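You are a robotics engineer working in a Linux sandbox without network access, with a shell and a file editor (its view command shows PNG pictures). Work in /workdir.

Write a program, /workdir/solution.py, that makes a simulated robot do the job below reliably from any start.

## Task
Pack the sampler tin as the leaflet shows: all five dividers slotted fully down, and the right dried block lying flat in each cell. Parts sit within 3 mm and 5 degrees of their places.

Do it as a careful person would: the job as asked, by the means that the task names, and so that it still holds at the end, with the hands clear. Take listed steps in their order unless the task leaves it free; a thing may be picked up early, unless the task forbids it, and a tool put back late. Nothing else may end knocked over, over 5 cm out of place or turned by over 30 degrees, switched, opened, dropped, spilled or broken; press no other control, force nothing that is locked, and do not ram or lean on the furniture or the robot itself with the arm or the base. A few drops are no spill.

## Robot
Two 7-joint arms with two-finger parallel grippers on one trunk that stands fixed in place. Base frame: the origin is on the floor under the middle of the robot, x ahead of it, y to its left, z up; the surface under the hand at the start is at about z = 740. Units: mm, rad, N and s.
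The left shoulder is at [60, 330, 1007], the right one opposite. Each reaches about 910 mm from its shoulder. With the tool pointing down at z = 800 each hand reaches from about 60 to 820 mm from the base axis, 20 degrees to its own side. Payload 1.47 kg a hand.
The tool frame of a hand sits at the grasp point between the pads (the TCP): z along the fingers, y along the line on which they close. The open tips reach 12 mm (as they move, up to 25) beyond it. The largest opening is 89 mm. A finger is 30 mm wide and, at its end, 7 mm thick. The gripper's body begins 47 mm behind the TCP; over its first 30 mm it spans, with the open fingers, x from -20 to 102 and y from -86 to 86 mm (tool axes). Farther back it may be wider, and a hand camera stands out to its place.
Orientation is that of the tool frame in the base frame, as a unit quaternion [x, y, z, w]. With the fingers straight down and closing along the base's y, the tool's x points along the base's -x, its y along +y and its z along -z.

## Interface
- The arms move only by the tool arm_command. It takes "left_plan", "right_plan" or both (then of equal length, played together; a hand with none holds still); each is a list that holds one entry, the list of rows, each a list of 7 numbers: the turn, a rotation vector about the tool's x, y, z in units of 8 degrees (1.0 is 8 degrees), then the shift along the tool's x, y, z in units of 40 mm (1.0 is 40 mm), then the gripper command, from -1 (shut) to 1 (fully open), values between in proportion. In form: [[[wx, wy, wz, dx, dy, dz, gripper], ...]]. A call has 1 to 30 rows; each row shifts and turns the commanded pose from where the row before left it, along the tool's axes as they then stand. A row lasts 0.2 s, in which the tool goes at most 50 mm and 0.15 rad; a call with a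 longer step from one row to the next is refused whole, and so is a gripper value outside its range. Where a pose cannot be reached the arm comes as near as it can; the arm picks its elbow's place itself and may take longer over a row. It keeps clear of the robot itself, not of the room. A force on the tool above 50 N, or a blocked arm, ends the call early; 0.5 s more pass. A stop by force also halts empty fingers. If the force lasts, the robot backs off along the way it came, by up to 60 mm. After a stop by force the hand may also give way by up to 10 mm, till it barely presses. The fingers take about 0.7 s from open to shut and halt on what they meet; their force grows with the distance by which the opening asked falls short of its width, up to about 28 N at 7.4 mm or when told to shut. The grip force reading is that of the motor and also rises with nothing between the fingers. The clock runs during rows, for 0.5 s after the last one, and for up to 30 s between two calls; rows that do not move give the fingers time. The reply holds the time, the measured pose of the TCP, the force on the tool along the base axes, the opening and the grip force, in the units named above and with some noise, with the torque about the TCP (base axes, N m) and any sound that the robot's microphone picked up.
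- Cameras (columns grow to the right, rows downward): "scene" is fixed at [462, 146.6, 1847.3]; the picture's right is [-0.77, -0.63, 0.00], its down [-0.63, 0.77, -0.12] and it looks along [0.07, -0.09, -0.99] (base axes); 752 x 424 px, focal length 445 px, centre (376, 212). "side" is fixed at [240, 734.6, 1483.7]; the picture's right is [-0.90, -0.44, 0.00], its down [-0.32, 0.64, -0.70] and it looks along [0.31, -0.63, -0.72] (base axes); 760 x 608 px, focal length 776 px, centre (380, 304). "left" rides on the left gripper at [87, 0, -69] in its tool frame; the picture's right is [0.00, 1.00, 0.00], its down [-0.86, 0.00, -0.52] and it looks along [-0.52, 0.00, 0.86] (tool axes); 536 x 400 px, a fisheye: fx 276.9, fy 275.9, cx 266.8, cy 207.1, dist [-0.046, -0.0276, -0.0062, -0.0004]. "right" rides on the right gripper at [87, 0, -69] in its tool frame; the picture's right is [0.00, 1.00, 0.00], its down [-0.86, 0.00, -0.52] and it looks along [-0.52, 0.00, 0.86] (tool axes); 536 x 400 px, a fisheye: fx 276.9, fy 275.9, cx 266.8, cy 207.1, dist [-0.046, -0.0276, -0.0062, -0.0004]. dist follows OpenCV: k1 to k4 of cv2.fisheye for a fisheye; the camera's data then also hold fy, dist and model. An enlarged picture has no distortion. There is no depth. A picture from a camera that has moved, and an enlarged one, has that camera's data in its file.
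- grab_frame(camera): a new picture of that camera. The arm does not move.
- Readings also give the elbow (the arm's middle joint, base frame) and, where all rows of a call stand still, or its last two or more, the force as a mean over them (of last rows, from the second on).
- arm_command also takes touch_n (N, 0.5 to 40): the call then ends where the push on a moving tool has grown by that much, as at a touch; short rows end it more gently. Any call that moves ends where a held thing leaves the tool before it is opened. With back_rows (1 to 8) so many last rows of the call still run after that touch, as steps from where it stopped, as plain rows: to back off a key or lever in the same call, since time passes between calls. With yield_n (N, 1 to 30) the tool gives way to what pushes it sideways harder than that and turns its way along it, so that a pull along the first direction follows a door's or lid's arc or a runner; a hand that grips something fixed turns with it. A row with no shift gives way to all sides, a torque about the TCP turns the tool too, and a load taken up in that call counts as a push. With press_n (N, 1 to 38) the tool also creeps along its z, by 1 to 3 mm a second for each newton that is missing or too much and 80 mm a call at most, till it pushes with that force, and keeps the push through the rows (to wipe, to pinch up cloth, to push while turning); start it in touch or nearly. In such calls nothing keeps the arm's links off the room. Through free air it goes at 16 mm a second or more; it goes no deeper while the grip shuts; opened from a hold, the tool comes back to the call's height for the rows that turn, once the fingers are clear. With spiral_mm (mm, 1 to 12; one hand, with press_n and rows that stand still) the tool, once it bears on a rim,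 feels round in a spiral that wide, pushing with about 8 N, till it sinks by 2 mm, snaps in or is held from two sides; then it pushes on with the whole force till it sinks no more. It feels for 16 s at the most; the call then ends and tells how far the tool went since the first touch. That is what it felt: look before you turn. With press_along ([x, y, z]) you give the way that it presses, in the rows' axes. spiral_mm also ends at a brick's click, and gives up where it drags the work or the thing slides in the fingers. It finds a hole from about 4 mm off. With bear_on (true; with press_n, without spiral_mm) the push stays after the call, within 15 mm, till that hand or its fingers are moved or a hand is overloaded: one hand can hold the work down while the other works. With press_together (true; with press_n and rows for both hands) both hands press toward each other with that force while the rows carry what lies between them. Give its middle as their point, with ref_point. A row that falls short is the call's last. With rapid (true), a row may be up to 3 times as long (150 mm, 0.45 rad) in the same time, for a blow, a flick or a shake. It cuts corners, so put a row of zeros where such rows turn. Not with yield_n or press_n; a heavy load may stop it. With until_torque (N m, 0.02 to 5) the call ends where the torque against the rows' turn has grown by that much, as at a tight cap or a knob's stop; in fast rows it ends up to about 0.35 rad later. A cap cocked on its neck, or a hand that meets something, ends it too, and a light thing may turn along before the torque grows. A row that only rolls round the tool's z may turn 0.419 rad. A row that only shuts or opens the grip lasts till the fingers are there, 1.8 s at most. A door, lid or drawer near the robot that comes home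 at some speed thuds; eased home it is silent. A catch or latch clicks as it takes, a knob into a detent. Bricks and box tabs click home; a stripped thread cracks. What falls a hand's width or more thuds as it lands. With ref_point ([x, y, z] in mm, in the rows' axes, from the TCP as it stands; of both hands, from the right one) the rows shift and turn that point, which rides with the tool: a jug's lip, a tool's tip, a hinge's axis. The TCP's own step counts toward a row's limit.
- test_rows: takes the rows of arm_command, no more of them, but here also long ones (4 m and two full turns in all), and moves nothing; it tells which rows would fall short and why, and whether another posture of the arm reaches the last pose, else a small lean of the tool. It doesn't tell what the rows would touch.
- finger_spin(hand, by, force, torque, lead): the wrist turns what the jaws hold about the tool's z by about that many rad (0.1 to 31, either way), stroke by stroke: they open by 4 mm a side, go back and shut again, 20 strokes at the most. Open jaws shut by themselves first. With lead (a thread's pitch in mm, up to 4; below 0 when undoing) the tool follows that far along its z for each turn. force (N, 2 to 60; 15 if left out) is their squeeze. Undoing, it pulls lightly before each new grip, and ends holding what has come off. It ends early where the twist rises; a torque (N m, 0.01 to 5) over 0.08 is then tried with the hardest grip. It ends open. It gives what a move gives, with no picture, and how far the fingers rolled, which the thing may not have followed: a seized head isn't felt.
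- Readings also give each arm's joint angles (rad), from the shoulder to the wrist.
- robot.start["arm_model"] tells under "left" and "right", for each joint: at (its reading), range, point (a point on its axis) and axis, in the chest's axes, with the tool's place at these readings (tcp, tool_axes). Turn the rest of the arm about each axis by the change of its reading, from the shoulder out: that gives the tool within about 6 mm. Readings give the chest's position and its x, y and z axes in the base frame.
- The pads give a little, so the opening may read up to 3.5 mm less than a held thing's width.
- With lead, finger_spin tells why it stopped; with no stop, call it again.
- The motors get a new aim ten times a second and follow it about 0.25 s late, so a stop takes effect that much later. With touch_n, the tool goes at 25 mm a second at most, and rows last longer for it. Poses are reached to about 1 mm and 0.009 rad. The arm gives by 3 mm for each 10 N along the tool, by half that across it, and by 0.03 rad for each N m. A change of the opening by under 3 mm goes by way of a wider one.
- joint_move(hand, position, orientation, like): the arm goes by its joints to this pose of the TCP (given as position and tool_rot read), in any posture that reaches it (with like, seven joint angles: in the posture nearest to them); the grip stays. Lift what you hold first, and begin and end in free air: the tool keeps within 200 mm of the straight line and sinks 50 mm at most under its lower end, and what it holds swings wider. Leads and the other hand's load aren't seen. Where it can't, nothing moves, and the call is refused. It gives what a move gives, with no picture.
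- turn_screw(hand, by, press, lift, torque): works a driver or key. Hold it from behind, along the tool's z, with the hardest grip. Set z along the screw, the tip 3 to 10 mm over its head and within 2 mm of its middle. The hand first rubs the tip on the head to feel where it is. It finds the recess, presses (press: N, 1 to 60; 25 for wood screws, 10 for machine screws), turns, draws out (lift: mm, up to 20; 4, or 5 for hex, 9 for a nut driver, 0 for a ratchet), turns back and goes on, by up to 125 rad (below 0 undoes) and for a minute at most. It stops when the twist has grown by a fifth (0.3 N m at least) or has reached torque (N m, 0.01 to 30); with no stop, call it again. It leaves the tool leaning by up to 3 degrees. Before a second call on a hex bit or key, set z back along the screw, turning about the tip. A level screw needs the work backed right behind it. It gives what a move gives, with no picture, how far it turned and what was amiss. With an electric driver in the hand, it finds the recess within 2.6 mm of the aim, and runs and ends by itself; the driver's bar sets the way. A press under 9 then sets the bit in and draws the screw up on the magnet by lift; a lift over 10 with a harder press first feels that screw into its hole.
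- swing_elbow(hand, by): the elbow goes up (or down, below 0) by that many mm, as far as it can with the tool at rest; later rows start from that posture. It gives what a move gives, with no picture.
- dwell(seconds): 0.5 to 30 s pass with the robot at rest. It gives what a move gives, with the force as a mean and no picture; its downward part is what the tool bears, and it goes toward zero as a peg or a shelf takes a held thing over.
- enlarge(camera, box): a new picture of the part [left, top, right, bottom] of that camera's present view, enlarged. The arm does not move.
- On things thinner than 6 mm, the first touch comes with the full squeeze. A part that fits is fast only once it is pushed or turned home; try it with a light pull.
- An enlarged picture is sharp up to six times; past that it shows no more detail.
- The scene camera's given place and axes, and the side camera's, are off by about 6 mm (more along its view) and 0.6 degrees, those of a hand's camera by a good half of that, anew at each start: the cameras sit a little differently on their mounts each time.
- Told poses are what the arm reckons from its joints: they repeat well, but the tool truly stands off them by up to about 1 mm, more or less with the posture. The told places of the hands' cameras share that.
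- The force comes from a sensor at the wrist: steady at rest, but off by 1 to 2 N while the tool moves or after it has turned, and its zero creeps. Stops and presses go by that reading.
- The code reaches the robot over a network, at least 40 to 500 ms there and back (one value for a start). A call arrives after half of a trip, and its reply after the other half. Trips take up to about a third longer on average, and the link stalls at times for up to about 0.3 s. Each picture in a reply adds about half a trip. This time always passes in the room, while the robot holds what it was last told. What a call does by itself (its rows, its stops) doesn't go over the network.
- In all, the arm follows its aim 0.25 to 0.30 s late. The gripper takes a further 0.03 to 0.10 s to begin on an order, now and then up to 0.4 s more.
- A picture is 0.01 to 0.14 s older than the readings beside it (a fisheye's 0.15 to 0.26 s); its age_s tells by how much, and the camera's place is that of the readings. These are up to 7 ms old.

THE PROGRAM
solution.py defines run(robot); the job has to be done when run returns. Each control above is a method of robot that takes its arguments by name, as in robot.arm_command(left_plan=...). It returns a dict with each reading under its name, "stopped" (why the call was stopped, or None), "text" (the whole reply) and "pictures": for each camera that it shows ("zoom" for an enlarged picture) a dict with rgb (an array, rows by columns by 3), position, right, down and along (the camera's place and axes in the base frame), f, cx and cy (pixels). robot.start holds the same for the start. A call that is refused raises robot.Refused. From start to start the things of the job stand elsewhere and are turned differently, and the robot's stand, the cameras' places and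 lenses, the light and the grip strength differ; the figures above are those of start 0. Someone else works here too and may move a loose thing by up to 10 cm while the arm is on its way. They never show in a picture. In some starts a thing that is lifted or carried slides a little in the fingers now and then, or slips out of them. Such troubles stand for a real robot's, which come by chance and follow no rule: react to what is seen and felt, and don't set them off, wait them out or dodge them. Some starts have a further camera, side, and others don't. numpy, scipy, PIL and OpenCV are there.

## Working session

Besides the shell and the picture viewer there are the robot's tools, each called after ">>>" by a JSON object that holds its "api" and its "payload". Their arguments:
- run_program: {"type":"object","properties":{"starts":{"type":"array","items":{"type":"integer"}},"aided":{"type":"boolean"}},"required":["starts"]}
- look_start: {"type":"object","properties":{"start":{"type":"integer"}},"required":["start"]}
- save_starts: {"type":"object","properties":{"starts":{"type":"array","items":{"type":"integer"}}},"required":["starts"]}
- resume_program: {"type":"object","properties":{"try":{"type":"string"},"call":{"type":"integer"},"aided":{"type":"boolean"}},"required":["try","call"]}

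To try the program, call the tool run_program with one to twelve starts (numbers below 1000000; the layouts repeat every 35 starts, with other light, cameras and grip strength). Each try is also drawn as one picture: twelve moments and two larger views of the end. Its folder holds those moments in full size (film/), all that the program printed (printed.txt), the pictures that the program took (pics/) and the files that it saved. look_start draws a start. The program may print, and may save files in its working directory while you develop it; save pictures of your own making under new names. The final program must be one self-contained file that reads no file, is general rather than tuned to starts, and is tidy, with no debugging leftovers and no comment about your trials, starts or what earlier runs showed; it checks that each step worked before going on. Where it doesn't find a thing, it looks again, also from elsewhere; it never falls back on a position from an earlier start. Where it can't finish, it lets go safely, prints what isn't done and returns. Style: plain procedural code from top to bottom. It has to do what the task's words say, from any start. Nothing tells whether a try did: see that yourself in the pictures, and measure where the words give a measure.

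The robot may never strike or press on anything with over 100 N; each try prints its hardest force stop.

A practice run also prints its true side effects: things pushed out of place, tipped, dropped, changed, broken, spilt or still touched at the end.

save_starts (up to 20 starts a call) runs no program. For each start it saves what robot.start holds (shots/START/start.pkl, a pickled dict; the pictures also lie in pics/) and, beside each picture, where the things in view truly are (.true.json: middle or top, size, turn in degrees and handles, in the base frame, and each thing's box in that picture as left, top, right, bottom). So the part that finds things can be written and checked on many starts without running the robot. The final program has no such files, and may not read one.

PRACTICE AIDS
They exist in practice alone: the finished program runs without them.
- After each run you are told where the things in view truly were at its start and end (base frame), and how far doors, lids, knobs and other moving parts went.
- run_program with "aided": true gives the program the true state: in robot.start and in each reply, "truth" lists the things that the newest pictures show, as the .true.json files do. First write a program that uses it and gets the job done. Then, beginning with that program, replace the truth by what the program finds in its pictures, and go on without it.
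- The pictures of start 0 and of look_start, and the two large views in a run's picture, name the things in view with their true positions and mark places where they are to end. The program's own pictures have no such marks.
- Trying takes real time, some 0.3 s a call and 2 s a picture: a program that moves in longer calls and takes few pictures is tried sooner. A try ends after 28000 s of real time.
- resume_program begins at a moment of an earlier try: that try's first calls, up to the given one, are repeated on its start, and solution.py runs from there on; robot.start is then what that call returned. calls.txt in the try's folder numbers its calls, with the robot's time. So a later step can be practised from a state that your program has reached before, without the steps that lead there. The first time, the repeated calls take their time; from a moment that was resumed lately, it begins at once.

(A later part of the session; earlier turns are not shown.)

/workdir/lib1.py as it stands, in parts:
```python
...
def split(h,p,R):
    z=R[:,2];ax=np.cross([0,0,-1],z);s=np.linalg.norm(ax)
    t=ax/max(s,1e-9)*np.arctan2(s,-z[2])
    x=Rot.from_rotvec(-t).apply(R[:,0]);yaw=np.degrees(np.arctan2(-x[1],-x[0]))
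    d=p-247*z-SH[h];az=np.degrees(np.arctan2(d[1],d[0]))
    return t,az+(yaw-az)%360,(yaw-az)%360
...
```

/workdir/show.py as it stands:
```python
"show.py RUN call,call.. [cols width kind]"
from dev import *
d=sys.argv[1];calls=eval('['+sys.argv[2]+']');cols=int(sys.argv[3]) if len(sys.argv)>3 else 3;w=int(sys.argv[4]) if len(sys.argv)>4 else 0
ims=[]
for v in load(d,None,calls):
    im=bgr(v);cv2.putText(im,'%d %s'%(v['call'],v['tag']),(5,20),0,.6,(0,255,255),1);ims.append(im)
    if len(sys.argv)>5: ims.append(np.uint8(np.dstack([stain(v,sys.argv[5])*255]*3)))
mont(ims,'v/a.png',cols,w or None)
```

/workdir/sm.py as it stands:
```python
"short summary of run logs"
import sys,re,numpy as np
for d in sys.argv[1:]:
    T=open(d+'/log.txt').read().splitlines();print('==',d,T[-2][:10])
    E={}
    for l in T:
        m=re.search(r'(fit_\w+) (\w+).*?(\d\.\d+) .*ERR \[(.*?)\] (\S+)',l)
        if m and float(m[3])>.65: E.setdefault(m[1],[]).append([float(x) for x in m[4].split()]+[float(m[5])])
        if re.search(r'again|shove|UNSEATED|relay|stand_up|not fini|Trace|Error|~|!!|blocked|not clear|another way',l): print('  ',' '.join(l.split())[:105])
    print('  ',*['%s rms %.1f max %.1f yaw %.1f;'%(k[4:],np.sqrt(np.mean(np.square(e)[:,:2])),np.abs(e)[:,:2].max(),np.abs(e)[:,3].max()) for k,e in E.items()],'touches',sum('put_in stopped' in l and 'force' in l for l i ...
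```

>>> {"api": "run_program", "payload": {"starts": [5,6,10,12,13], "aided": true}}

```text
start 5: the program ran to its end; ended at 3659 s after 1959 calls; force stops 0; side effects: none; picture: runs/017_start5/film.png
truly, at the start (base frame, mm): sampler tin middle [607.0, 33.0, 758.0], turned -17.0 degrees; long divider middle [549.0, 304.0, 758.0], turned -95.0 degrees; long divider middle [594.0, 300.0, 758.0], turned -95.0 degrees; short divider middle [639.0, 297.0, 758.0], turned -95.0 degrees; short divider middle [684.0, 293.0, 758.0], turned -95.0 degrees; short divider middle [728.0, 289.0, 758.0], turned -95.0 degrees; dried beef block middle [587.0, -167.0, 771.0], turned -91.0 degrees; dried beef block middle [584.0, -239.0, 771.0], turned -91.0 degrees; dried beef block middle [581.0, -311.0, 771.0], turned -96.0 degrees; dried beef block middle [578.0, -383.0, 771.0], turned -91.0 degrees; dried strawberry block middle [661.0, -170.0, 771.0], turned -94.0 degrees; dried strawberry block middle [658.0, -242.0, 771.0], turned -93.0 degrees; dried corn block middle [655.0, -314.0, 771.0], turned -89.0 degrees; dried corn block middle [652.0, -386.0, 771.0], turned -96.0 degrees; dried corn block middle [735.0, -173.0, 771.0], turned -95.0 degrees; dried corn block middle [732.0, -245.0, 771.0], turned -96.0 degrees
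truly, at the end (base frame, mm): sampler tin middle [608.0, 29.0, 758.0], turned -17.0 degrees; long divider middle [615.0, 53.0, 760.0], turned 163.0 degrees; long divider middle [600.0, 5.0, 760.0], turned 163.0 degrees; short divider middle [655.0, 15.0, 760.0], turned 73.0 degrees; short divider middle [607.0, 30.0, 760.0], turned 74.0 degrees; short divider middle [559.0, 43.0, 760.0], turned 73.0 degrees; dried beef block middle [587.0, -167.0, 771.0], turned -91.0 degrees; dried beef block middle [584.0, -239.0, 771.0], turned -91.0 degrees; dried beef block middle [581.0, -311.0, 771.0], turned -96.0 degrees; dried beef block middle [578.0, -383.0, 771.0], turned -91.0 degrees; dried strawberry block middle [661.0, -170.0, 771.0], turned -94.0 degrees; dried strawberry block middle [658.0, -242.0, 771.0], turned -93.0 degrees; dried corn block middle [655.0, -314.0, 771.0], turned -89.0 degrees; dried corn block middle [652.0, -386.0, 771.0], turned -96.0 degrees; dried corn block middle [735.0, -173.0, 771.0], turned -95.0 degrees; dried corn block middle [732.0, -245.0, 771.0], turned -96.0 degrees

start 6: the program ran to its end; ended at 2500 s after 1650 calls; force stops 0; side effects: none; picture: runs/017_start6/film.png
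truly, at the start (base frame, mm): sampler tin middle [584.0, 71.0, 758.0], turned 172.0 degrees; long divider middle [546.0, 362.0, 758.0], turned -94.0 degrees; long divider middle [590.0, 358.0, 758.0], turned -94.0 degrees; short divider middle [635.0, 355.0, 758.0], turned -94.0 degrees; short divider middle [680.0, 352.0, 758.0], turned -94.0 degrees; short divider middle [725.0, 348.0, 758.0], turned -94.0 degrees; dried beef block middle [568.0, -128.0, 771.0], turned -83.0 degrees; dried beef block middle [575.0, -200.0, 771.0], turned -83.0 degrees; dried beef block middle [582.0, -272.0, 771.0], turned -88.0 degrees; dried beef block middle [589.0, -343.0, 771.0], turned -83.0 degrees; dried strawberry block middle [642.0, -121.0, 771.0], turned -86.0 degrees; dried strawberry block middle [649.0, -193.0, 771.0], turned -85.0 degrees; dried corn block middle [656.0, -265.0, 771.0], turned -81.0 degrees; dried corn block middle [663.0, -336.0, 771.0], turned -88.0 degrees; dried corn block middle [704.0, -84.0, 771.0], turned 71.0 degrees; dried corn block middle [723.0, -186.0, 771.0], turned -88.0 degrees
truly, at the end (base frame, mm): sampler tin middle [586.0, 69.0, 758.0], turned 172.0 degrees; long divider middle [591.0, 93.0, 760.0], turned 172.0 degrees; long divider middle [583.0, 44.0, 760.0], turned 172.0 degrees; short divider middle [587.0, 68.0, 760.0], turned 82.0 degrees; short divider middle [637.0, 62.0, 760.0], turned 82.0 degrees; short divider middle [589.0, 210.0, 741.0], turned -179.0 degrees; dried beef block middle [568.0, -128.0, 771.0], turned -83.0 degrees; dried beef block middle [575.0, -200.0, 771.0], turned -83.0 degrees; dried beef block middle [582.0, -272.0, 771.0], turned -88.0 degrees; dried beef block middle [589.0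, -343.0, 771.0], turned -83.0 degrees; dried strawberry block middle [642.0, -121.0, 771.0], turned -86.0 degrees; dried strawberry block middle [649.0, -193.0, 771.0], turned -85.0 degrees; dried corn block middle [656.0, -265.0, 771.0], turned -81.0 degrees; dried corn block middle [663.0, -336.0, 771.0], turned -88.0 degrees; dried corn block middle [704.0, -84.0, 771.0], turned 71.0 degrees; dried corn block middle [723.0, -186.0, 771.0], turned -88.0 degrees

start 10: the program ran to its end; ended at 843 s after 614 calls; force stops 0; side effects: none; picture: runs/017_start10/film.png
truly, at the start (base frame, mm): sampler tin middle [609.0, 90.0, 758.0], turned -19.0 degrees; long divider middle [517.0, 357.0, 758.0], turned -78.0 degrees; long divider middle [561.0, 366.0, 758.0], turned -78.0 degrees; short divider middle [605.0, 375.0, 758.0], turned -78.0 degrees; short divider middle [649.0, 384.0, 758.0], turned -78.0 degrees; short divider middle [693.0, 393.0, 758.0], turned -78.0 degrees; dried beef block middle [562.0, -117.0, 771.0], turned -88.0 degrees; dried beef block middle [562.0, -189.0, 771.0], turned -89.0 degrees; dried beef block middle [562.0, -261.0, 771.0], turned -93.0 degrees; dried beef block middle [562.0, -333.0, 771.0], turned -88.0 degrees; dried strawberry block middle [636.0, -117.0, 771.0], turned -91.0 degrees; dried strawberry block middle [636.0, -189.0, 771.0], turned -90.0 degrees; dried corn block middle [636.0, -261.0, 771.0], turned -86.0 degrees; dried corn block middle [636.0, -333.0, 771.0], turned -93.0 degrees; dried corn block middle [710.0, -117.0, 771.0], turned -93.0 degrees; dried corn block middle [710.0, -189.0, 771.0], turned -93.0 degrees
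truly, at the end (base frame, mm): sampler tin middle [609.0, 90.0, 758.0], turned -19.0 degrees; long divider middle [617.0, 114.0, 760.0], turned -19.0 degrees; long divider middle [601.0, 67.0, 760.0], turned -19.0 degrees; short divider middle [609.0, 90.0, 760.0], turned 71.0 degrees; short divider middle [656.0, 74.0, 760.0], turned -109.0 degrees; short divider middle [562.0, 107.0, 760.0], turned -109.0 degrees; dried beef block middle [562.0, -117.0, 771.0], turned -88.0 degrees; dried beef block middle [562.0, -189.0, 771.0], turned -89.0 degrees; dried beef block middle [562.0, -261.0, 771.0], turned -93.0 degrees; dried beef block middle [562.0, -333.0, 771.0], turned -88.0 degrees; dried strawberry block middle [636.0, -117.0, 771.0], turned -91.0 degrees; dried strawberry block middle [636.0, -189.0, 771.0], turned -90.0 degrees; dried corn block middle [636.0, -261.0, 771.0], turned -86.0 degrees; dried corn block middle [636.0, -333.0, 771.0], turned -93.0 degrees; dried corn block middle [710.0, -117.0, 771.0], turned -93.0 degrees; dried corn block middle [710.0, -189.0, 771.0], turned -93.0 degrees

start 12: the program ran to its end; ended at 980 s after 612 calls; force stops 0; side effects: none; picture: runs/017_start12/film.png
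truly, at the start (base frame, mm): sampler tin middle [672.0, 83.0, 758.0], turned -24.0 degrees; long divider middle [583.0, 340.0, 758.0], turned -74.0 degrees; long divider middle [626.0, 353.0, 758.0], turned -74.0 degrees; short divider middle [669.0, 365.0, 758.0], turned -74.0 degrees; short divider middle [712.0, 378.0, 758.0], turned -74.0 degrees; short divider middle [755.0, 391.0, 758.0], turned -74.0 degrees; dried beef block middle [612.0, -117.0, 771.0], turned -90.0 degrees; dried beef block middle [610.0, -189.0, 771.0], turned -91.0 degrees; dried beef block middle [607.0, -261.0, 771.0], turned -95.0 degrees; dried beef block middle [605.0, -333.0, 771.0], turned -90.0 degrees; dried strawberry block middle [686.0, -120.0, 771.0], turned -93.0 degrees; dried strawberry block middle [684.0, -192.0, 771.0], turned -92.0 degrees; dried corn block middle [681.0, -264.0, 771.0], turned -88.0 degrees; dried corn block middle [679.0, -336.0, 771.0], turned -95.0 degrees; dried corn block middle [760.0, -122.0, 771.0], turned -95.0 degrees; dried corn block middle [758.0, -194.0, 771.0], turned -95.0 degrees
truly, at the end (base frame, mm): sampler tin middle [673.0, 85.0, 758.0], turned -24.0 degrees; long divider middle [684.0, 108.0, 760.0], turned -24.0 degrees; long divider middle [663.0, 62.0, 760.0], turned -24.0 degrees; short divider middle [673.0, 85.0, 760.0], turned -115.0 degrees; short divider middle [719.0, 65.0, 760.0], turned -115.0 degrees; short divider middle [628.0, 106.0, 760.0], turned -115.0 degrees; dried beef block middle [612.0, -117.0, 771.0], turned -90.0 degrees; dried beef block middle [610.0, -189.0, 771.0], turned -91.0 degrees; dried beef block middle [607.0, -261.0, 771.0], turned -95.0 degrees; dried beef block middle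 [605.0, -333.0, 771.0], turned -90.0 degrees; dried strawberry block middle [686.0, -120.0, 771.0], turned -93.0 degrees; dried strawberry block middle [684.0, -192.0, 771.0], turned -92.0 degrees; dried corn block middle [681.0, -264.0, 771.0], turned -88.0 degrees; dried corn block middle [679.0, -336.0, 771.0], turned -95.0 degrees; dried corn block middle [760.0, -122.0, 771.0], turned -95.0 degrees; dried corn block middle [758.0, -194.0, 771.0], turned -95.0 degrees

start 13: the program ran to its end; ended at 1016 s after 705 calls; force stops 0; side effects: none; picture: runs/017_start13/film.png
truly, at the start (base frame, mm): sampler tin middle [616.0, 165.0, 758.0], turned -90.0 degrees; long divider middle [541.0, 426.0, 758.0], turned -89.0 degrees; long divider middle [586.0, 427.0, 758.0], turned -89.0 degrees; short divider middle [631.0, 428.0, 758.0], turned -89.0 degrees; short divider middle [676.0, 429.0, 758.0], turned -89.0 degrees; short divider middle [721.0, 430.0, 758.0], turned -89.0 degrees; dried beef block middle [552.0, -29.0, 771.0], turned -80.0 degrees; dried beef block middle [562.0, -100.0, 771.0], turned -80.0 degrees; dried beef block middle [573.0, -171.0, 771.0], turned -85.0 degrees; dried beef block middle [583.0, -242.0, 771.0], turned -80.0 degrees; dried strawberry block middle [628.0, -3.0, 771.0], turned -146.0 degrees; dried strawberry block middle [636.0, -89.0, 771.0], turned -82.0 degrees; dried corn block middle [646.0, -161.0, 771.0], turned -78.0 degrees; dried corn block middle [658.0, -248.0, 771.0], turned -169.0 degrees; dried corn block middle [699.0, -8.0, 771.0], turned -84.0 degrees; dried corn block middle [709.0, -79.0, 771.0], turned -85.0 degrees
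truly, at the end (base frame, mm): sampler tin middle [616.0, 167.0, 758.0], turned -90.0 degrees; long divider middle [590.0, 167.0, 760.0], turned 90.0 degrees; long divider middle [640.0, 167.0, 760.0], turned 90.0 degrees; short divider middle [615.0, 167.0, 760.0], turned -180.0 degrees; short divider middle [616.0, 217.0, 760.0], turned 0.0 degrees; short divider middle [615.0, 117.0, 760.0], turned 0.0 degrees; dried beef block middle [552.0, -29.0, 771.0], turned -80.0 degrees; dried beef block middle [562.0, -100.0, 771.0], turned -80.0 degrees; dried beef block middle [573.0, -171.0, 771.0], turned -85.0 degrees; dried beef block middle [583.0, -242.0, 771.0], turned -80.0 degrees; dried strawberry block middle [628.0, -3.0, 771.0], turned -146.0 degrees; dried strawberry block middle [636.0, -89.0, 771.0], turned -82.0 degrees; dried corn block middle [646.0, -161.0, 771.0], turned -78.0 degrees; dried corn block middle [658.0, -248.0, 771.0], turned -169.0 degrees; dried corn block middle [699.0, -8.0, 771.0], turned -84.0 degrees; dried corn block middle [709.0, -79.0, 771.0], turned -85.0 degrees
```

```bash
cd /workdir && python sm.py runs/017_* | head -120
```

```text
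== runs/017_start10           
   trying again: SABOTAGE long divider 0.98
   trying again: SABOTAGE long divider 0.89
   trying again: SABOTAGE short divider 0.80
   trying again: SABOTAGE short divider 0.75
   459 644 stand_up
   tin rms 0.6 max 1.3 yaw 0.3; divider rms 0.7 max 1.9 yaw 0.6; touches 0 measure 8
== runs/017_start12           
   trying again: SABOTAGE long divider 0.83
   155 262 stand_up
   trying again: SABOTAGE long divider 0.99
   UNSEATED long divider [-4.8 5.2 11.2 0.2 6.5 -1.3]
   trying again: SABOTAGE short divider 0.52
   trying again: SABOTAGE short divider 1.00
   UNSEATED short divider [ 7.1 5.9 21.7 -0.2 0.1 0.6]
   UNSEATED long divider [ 1.8 -0.1 0.7 0. 0.8 0.2]
   tin rms 0.8 max 1.7 yaw 0.8; divider rms 0.6 max 2.1 yaw 0.7; touches 0 measure 8
== runs/017_start13           
   trying again: SABOTAGE long divider 0.72
   190 277 stand_up
   190 277 relay
   219 317 stand_up
   trying again: SABOTAGE short divider 0.73
   trying again: SABOTAGE short divider 1.00
   UNSEATED short divider [ -7.6 -9.3 11.8 -90. -7.4 7.1]
   432 625 stand_up
   trying again: stopped in row 3 (left hand): the held thing left the tool; the commanded pose is now the m
   trying again: SABOTAGE short divider 0.61
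   606 885 stand_up
   tin rms 0.8 max 2.3 yaw 0.3; divider rms 1.0 max 2.9 yaw 0.5; touches 0 measure 9
== runs/017_start5           
   ! 111 put_in stopped in row 5 (left hand): it sank and bears again, or is (783.2, 0.9)
   trying again: SABOTAGE long divider 0.73
   192 342 stand_up
   192 342 relay
   trying again: the fingers met something beside the long divider
   246 435 stand_up
   246 435 relay
   trying again: the fingers met something beside the long divider
   300 535 stand_up
   300 535 relay
   trying again: the fingers met something beside the long divider
   352 632 stand_up
   352 632 relay
   trying again: the fingers met something beside the long divider
   404 726 shove
   419 758 stand_up
   419 758 relay
   trying again: the fingers met something beside the long divider
   471 854 stand_up
   471 854 relay
   trying again: the fingers met something beside the long divider
   525 954 stand_up
   525 954 relay
   trying again: the fingers met something beside the long divider
   575 1048 stand_up
   575 1048 relay
   trying again: the fingers met something beside the long divider
   631 1156 shove
   650 1195 stand_up
   650 1195 relay
   trying again: the fingers met something beside the long divider
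   704 1295 stand_up
   704 1295 relay
   trying again: the fingers met something beside the long divider
   754 1389 stand_up
   754 1389 relay
   trying again: the fingers met something beside the long divider
   806 1488 stand_up
   806 1488 relay
   trying again: the fingers met something beside the long divider
   856 1585 shove
   871 1619 stand_up
   trying again: the fingers met something beside the long divider
   925 1723 stand_up
   trying again: the fingers met something beside the long divider
   981 1831 stand_up
   trying again: the fingers met something beside the long divider
   1035 1936 stand_up
   trying again: the fingers met something beside the long divider
   1089 2041 shove
   1104 2074 stand_up
   1104 2074 relay
   1131 2119 stand_up
   trying again: SABOTAGE short divider 0.78
   1244 2323 stand_up
   1244 2323 relay
   trying again: the fingers met something beside the short divider
   1295 2415 stand_up
   1295 2415 relay
   trying again: the fingers met something beside the short divider
   1346 2510 stand_up
   1346 2510 relay
   trying again: the fingers met something beside the short divider
   1400 2603 stand_up
   1400 2603 relay
   trying again: the fingers met something beside the short divider
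   1452 2699 shove
   1469 2737 stand_up
   1469 2737 relay
   trying again: the fingers met something beside the short divider
   ! 1540 put_in stopped in row 5 (left hand): it sank and bears again, or is (780.3, 0.9)
   1562 2913 stand_up
   1562 2913 relay
   trying again: the fingers met something beside the short divider
   1611 3008 stand_up
   1611 3008 relay
   trying again: the fingers met something beside the short divider
   1662 3109 stand_up
   1662 3109 relay
   1689 3155 stand_up
   trying again: SABOTAGE short divider 0.77
   1763 3304 stand_up
   trying again: SABOTAGE short divider 0.57
   tin rms 1.1 max 2.4 yaw 0.6; divider rms 1.2 max 2.3 yaw 0.6; touches 2 measure 31
== runs/017_start6 trying aga
   trying again: stopped in row 2 (left hand): the held thing left the tool; the commanded pose is now the m
   trying again: stopped in row 3 (left hand): the held thing left the tool; the commanded pose is now the m
   ! 222 put_in stopped in row 5 (left hand): it sank and bears again, or is (784.4, 0.9)
   ! 260 put_in stopped in row 5 (left hand): it sank and bears again, or is (782.1, 1.8)
```

```bash
cd /workdir && cat > cs.py <<'EOF'
"compact story of a run between calls"
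import sys,re
a,b=int(sys.argv[2]),int(sys.argv[3]);on=False;o=''
for l in open(sys.argv[1]+'/log.txt'):
    m=re.match(r'[ !]*(\d+) ',l)
    if m: on=a<=int(m[1])<=b
    if not on or re.search('fit_tin|survey|stand_up$|nudge$',l): continue
    l=' '.join(l.split())
    m=re.match(r'(\d+) \d+ fit_\w+ (\w\w).*? (\d\.\d+) \[(.*?)\](?: ERR \[(.*?)\] (\S+) tilt (\S+))?',l)
    if m: o+='\n%s %s %s %s e%s t%s'%(m[1],m[2],m[3],[round(float(x)) for x in m[4].split()],m[5] and [round(float(x)) for x in m[5].split()],m[7]);continue
    m=re.match(r'.* pick_up .* (\w)\w+ cost (\S+) lean (\S+) off (\S+) tilt (\S+)',l)
    if m: o+=' PICK %s c%s l%s o%s t%s'%m.groups();continue
    m=re.match(r'! (\d+) (\w+) .*\((\d+\.\d)',l)
    if m: o+=' !%s %s'%(m[2][:3],m[3]);continue
    o+=' '+re.sub(r'^\d+ \d+ |trying again: (the )?|stopped in row.*?: ','',l)[:70 if 'UNS' in l else 18]
print(o)
EOF
python cs.py runs/017_start5 180 1720; python cs.py runs/017_start6 260 1650; python show.py runs/017_start5 '189,416,647,868,1101,1241,1466,1559' 4 400; cp v/a.png v/b.png
```

```text
192 lo 0.92 [594, 155, 740] e[-2, -1, -1] t90.0/90 relay PICK l c0.6 l90 o0 t0 !pic 771.2 fingers met someth
246 lo 0.9 [595, 155, 740] e[-1, -1, -1] t90.0/90 relay PICK l c0.5 l90 o-20 t0 !pic 770.9 fingers met someth
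300 lo 0.91 [595, 155, 740] e[-1, -1, -1] t90.0/90 relay PICK l c0.5 l90 o-40 t0 !pic 770.9 fingers met someth
352 lo 0.92 [594, 155, 740] e[-2, -1, -1] t90.0/90 relay PICK l c0.6 l90 o60 t0 !pic 770.9 fingers met someth
404 lo 0.9 [595, 155, 740] e[-1, -1, -1] t90.0/90 shove !nud 766.8
419 lo 0.92 [570, 156, 740] e[-1, -1, -1] t90.0/90 relay PICK l c0.6 l90 o60 t0 !pic 769.0 fingers met someth
471 lo 0.91 [569, 156, 740] e[-2, -1, -1] t90.0/90 relay PICK l c0.6 l90 o-20 t0 !pic 769.0 fingers met someth
525 lo 0.9 [570, 156, 740] e[-1, -1, 0] t90.0/90 relay PICK l c0.5 l90 o-40 t0 !pic 769.0 fingers met someth
575 lo 0.92 [569, 156, 740] e[-2, -1, -1] t90.0/90 relay PICK l c0.6 l90 o-60 t0 !pic 769.1 fingers met someth
631 lo 0.92 [569, 156, 740] e[-2, -1, -1] t90.0/90 shove !nud 767.0
650 lo 0.91 [575, 152, 740] e[-2, -1, -1] t90.0/90 relay PICK l c0.6 l90 o-40 t0 !pic 769.0 fingers met someth
704 lo 0.92 [575, 152, 740] e[-2, -1, -1] t90.0/90 relay PICK l c0.6 l90 o60 t0 !pic 768.8 fingers met someth
754 lo 0.92 [575, 152, 740] e[-2, -1, -1] t90.0/90 relay PICK l c0.6 l90 o-20 t0 !pic 768.8 fingers met someth
806 lo 0.92 [575, 152, 740] e[-2, -1, -1] t90.0/90 relay PICK l c0.6 l90 o-60 t0 !pic 769.1 fingers met someth
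856 lo 0.91 [575, 152, 740] e[-2, -1, -1] t90.0/90 shove !nud 766.9
871 lo 0.92 [573, 177, 741] e[-1, -1, 0] t90.0/90 PICK r c1.2 l90 o42 t0 !pic 778.6 fingers met someth
925 lo 0.93 [572, 177, 740] e[-2, -1, -1] t90.0/90 PICK r c5.2 l90 o42 t0 !pic 778.7 fingers met someth
981 lo 0.93 [573, 177, 740] e[-1, -1, -1] t90.0/90 PICK r c9.2 l90 o42 t0 !pic 778.5 fingers met someth
1035 lo 0.91 [573, 177, 741] e[-1, -1, 0] t90.0/90 PICK r c13.2 l90 o42 t0 !pic 778.8 fingers met someth
1089 lo 0.9 [573, 177, 741] e[-1, -1, 0] t90.0/90 shove !nud 766.9
1104 lo 0.91 [561, 151, 740] e[-1, -1, -1] t90.0/90 relay PICK l c0.5 l90 o60 t0 !pic 764.0 close_on 22.1 13.4 !set 764.9
1131 lo 0.93 [389, -70, 740] e[-1, -1, -1] t90.0/90 PICK r c0.9 l90 o-42 t0 !pic 764.1 close_on 22.1 13.8 close_on 3.1 25.4
1176 lo 0.95 [600, 2, 759] e[-2, -1, -1] t0.4/0 SEATED long divide
1185 sh 0.93 [637, 305, 754] e[-1, -1, -4] t0.3/0 PICK l c0.2 l0 o0 t0 close_on 2.9 24.9 SABOTAGE short div
1244 sh 0.95 [685, 141, 740] e[-1, 0, -1] t90.0/90 relay PICK l c0.6 l90 o60 t0 !pic 778.7 fingers met someth
1295 sh 0.93 [685, 141, 740] e[-1, 0, -1] t90.0/90 relay PICK l c0.6 l90 o40 t0 !pic 778.8 fingers met someth
1346 sh 0.94 [685, 141, 740] e[-1, 0, -1] t90.0/90 relay PICK l c0.6 l90 o20 t0 !pic 768.6 fingers met someth
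1400 sh 0.94 [684, 141, 740] e[-2, 0, -1] t90.0/90 relay PICK l c0.6 l90 o0 t0 !pic 768.9 fingers met someth
1452 sh 0.94 [684, 141, 740] e[-2, 0, -1] t90.0/90 shove !nud 766.8
1469 sh 0.95 [708, 151, 740] e[-2, 0, -1] t90.0/90 relay PICK l c0.6 l90 o60 t0 !pic 778.8 fingers met someth
1520 sh 0.93 [681, 300, 754] e[-2, -2, -4] t0.1/0 PICK l c0.2 l0 o0 t0 close_on 2.9 25.1 !put 794.4 !put 780.3
1553 sh 0.97 [607, 29, 758] e[-1, 0, -2] t0.0/0 SEATED short divid
1562 sh 0.95 [708, 151, 740] e[-2, 0, -1] t90.0/90 relay PICK l c0.6 l90 o40 t0 !pic 778.9 fingers met someth
1611 sh 0.94 [708, 151, 740] e[-2, 0, -1] t90.0/90 relay PICK l c0.6 l90 o20 t0 !pic 778.5 fingers met someth
1662 sh 0.93 [708, 151, 740] e[-2, 0, -1] t90.0/90 relay PICK l c0.6 l90 o0 t0 !pic 763.9 close_on 22.1 13.1
1689 sh 0.97 [390, -71, 741] e[-2, 0, 0] t90.0/90 PICK r c0.8 l90 o-42 t0 !pic 764.2 close_on 22.1 13.6 close_on 3.1 24.9 SABOTAGE short div
 !put 782.1
273 lo 0.95 [583, 44, 759] e[0, 0, -1] t0.5/0 SEATED long divide
282 sh 0.96 [635, 356, 755] e[0, 1, -3] t0.1/0 PICK l c0.2 l0 o0 t0 close_on 2.7 24.9 SABOTAGE short div
339 sh 0.98 [606, 188, 756] e[0, 0, 0] t0.9/0 PICK l c0.2 l0 o0 t0 close_on 2.7 24.4 !put 784.3
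369 sh 0.99 [587, 69, 759] e[0, 1, -1] t0.0/0 SEATED short divid
378 sh 0.93 [680, 353, 755] e[0, 1, -3] t0.1/0 PICK l c0.2 l0 o0 t0 close_on 2.7 24.7 SABOTAGE short div
437 sh 0.94 [656, 205, 745] e[0, 1, -1] t86.8/96 relay PICK l c0.3 l90 o-60 t4 close_on 22.1 16.2
464 sh 0.96 [393, 70, 741] e[1, 0, 0] t90.0/90 PICK l c1.2 l90 o42 t0 !pic 764.4 close_on 22.1 15.6 close_on 2.7 25.4
508 sh 1.0 [636, 62, 759] e[0, 0, -1] t0.1/0 SEATED short divid
520 sh 0.94 [725, 348, 756] e[0, 0, -2] t0.2/0 PICK l c0.2 l0 o0 t0 close_on 2.7 25.6 SABOTAGE short div
579 sh 0.96 [629, 211, 742] e[-1, 1, 1] t90.0/90 relay PICK l c0.4 l90 o-60 t0 !pic 769.3 short divider was 
632 sh 0.97 [630, 211, 741] e[0, 1, 0] t90.0/90 relay PICK l c0.5 l90 o-40 t0 !pic 769.3 short divider was 
687 sh 0.96 [629, 211, 742] e[-1, 1, 0] t90.0/90 relay PICK l c0.4 l90 o-20 t0 !pic 769.3 close_on 18.5 1.3 short divider slip
744 sh 0.95 [630, 211, 742] e[0, 1, 1] t90.0/90 relay PICK l c0.4 l90 o-20 t0 !pic 769.1 short divider was 
801 sh 0.97 [630, 211, 742] e[0, 1, 1] t90.0/90 relay PICK l c0.4 l90 o0 t0 !pic 771.0 fingers met someth
853 sh 0.95 [630, 211, 742] e[0, 1, 1] t90.0/90 shove !nud 766.9
870 sh 0.96 [607, 209, 742] e[0, 0, 1] t90.0/90 relay PICK l c0.4 l90 o-60 t0 !pic 769.1 short divider was 
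925 sh 0.96 [607, 209, 742] e[0, 0, 1] t90.0/90 relay PICK l c0.4 l90 o-40 t0 !pic 769.0 short divider was 
980 sh 0.97 [606, 209, 742] e[0, 0, 1] t90.0/90 relay PICK l c0.4 l90 o-20 t0 !pic 769.1 short divider was 
1035 sh 0.96 [607, 210, 742] e[0, 0, 1] t90.0/90 relay PICK l c0.4 l90 o60 t0 !pic 777.3 fingers met someth
1086 sh 0.97 [606, 209, 742] e[0, 0, 1] t90.0/90 shove !nud 767.1
1112 sh 0.96 [607, 209, 742] e[0, 0, 1] t90.0/90 relay PICK l c0.4 l90 o-60 t0 !pic 769.1 short divider was 
1167 sh 0.97 [607, 209, 742] e[0, 0, 1] t90.0/90 relay PICK l c0.4 l90 o-40 t0 !pic 769.1 short divider was 
1222 sh 0.98 [607, 209, 741] e[0, 0, 0] t90.0/90 relay PICK l c0.5 l90 o-20 t0 !pic 769.1 close_on 18.5 1.6 short divider slip
1279 sh 0.97 [607, 209, 742] e[0, 0, 1] t90.0/90 relay PICK l c0.4 l90 o-20 t0 !pic 769.2 short divider was 
1334 sh 0.97 [607, 209, 742] e[0, 0, 1] t90.0/90 relay PICK l c0.4 l90 o0 t0 !pic 768.9 short divider was 
1389 sh 0.98 [607, 209, 741] e[0, 0, 0] t90.0/90 shove !nud 767.0
1409 sh 0.89 [604, 232, 741] e[0, 0, 0] t90.0/90 relay PICK l c0.5 l90 o60 t0 !pic 779.1 fingers met someth
1460 sh 0.89 [604, 232, 742] e[0, 0, 1] t90.0/90 relay PICK l c0.4 l90 o40 t0 !pic 778.9 fingers met someth
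1513 sh 0.88 [604, 232, 742] e[0, 0, 1] t90.0/90 relay PICK l c0.4 l90 o20 t0 !pic 779.0 fingers met someth
1566 sh 0.91 [604, 232, 742] e[0, 0, 1] t90.0/90 relay PICK l c0.4 l90 o60 t0 !pic 779.2 fingers met someth
1617 sh 0.92 [604, 232, 742] e[0, 0, 0] t90.0/90 shove !nud 766.9
1634 sh 0.93 [589, 210, 741] e[0, 0, 0] t90.0/90 relay PICK l c0.5 l90 o-60 t0 !pic 768.9 short divider was  not finished: a sh
```

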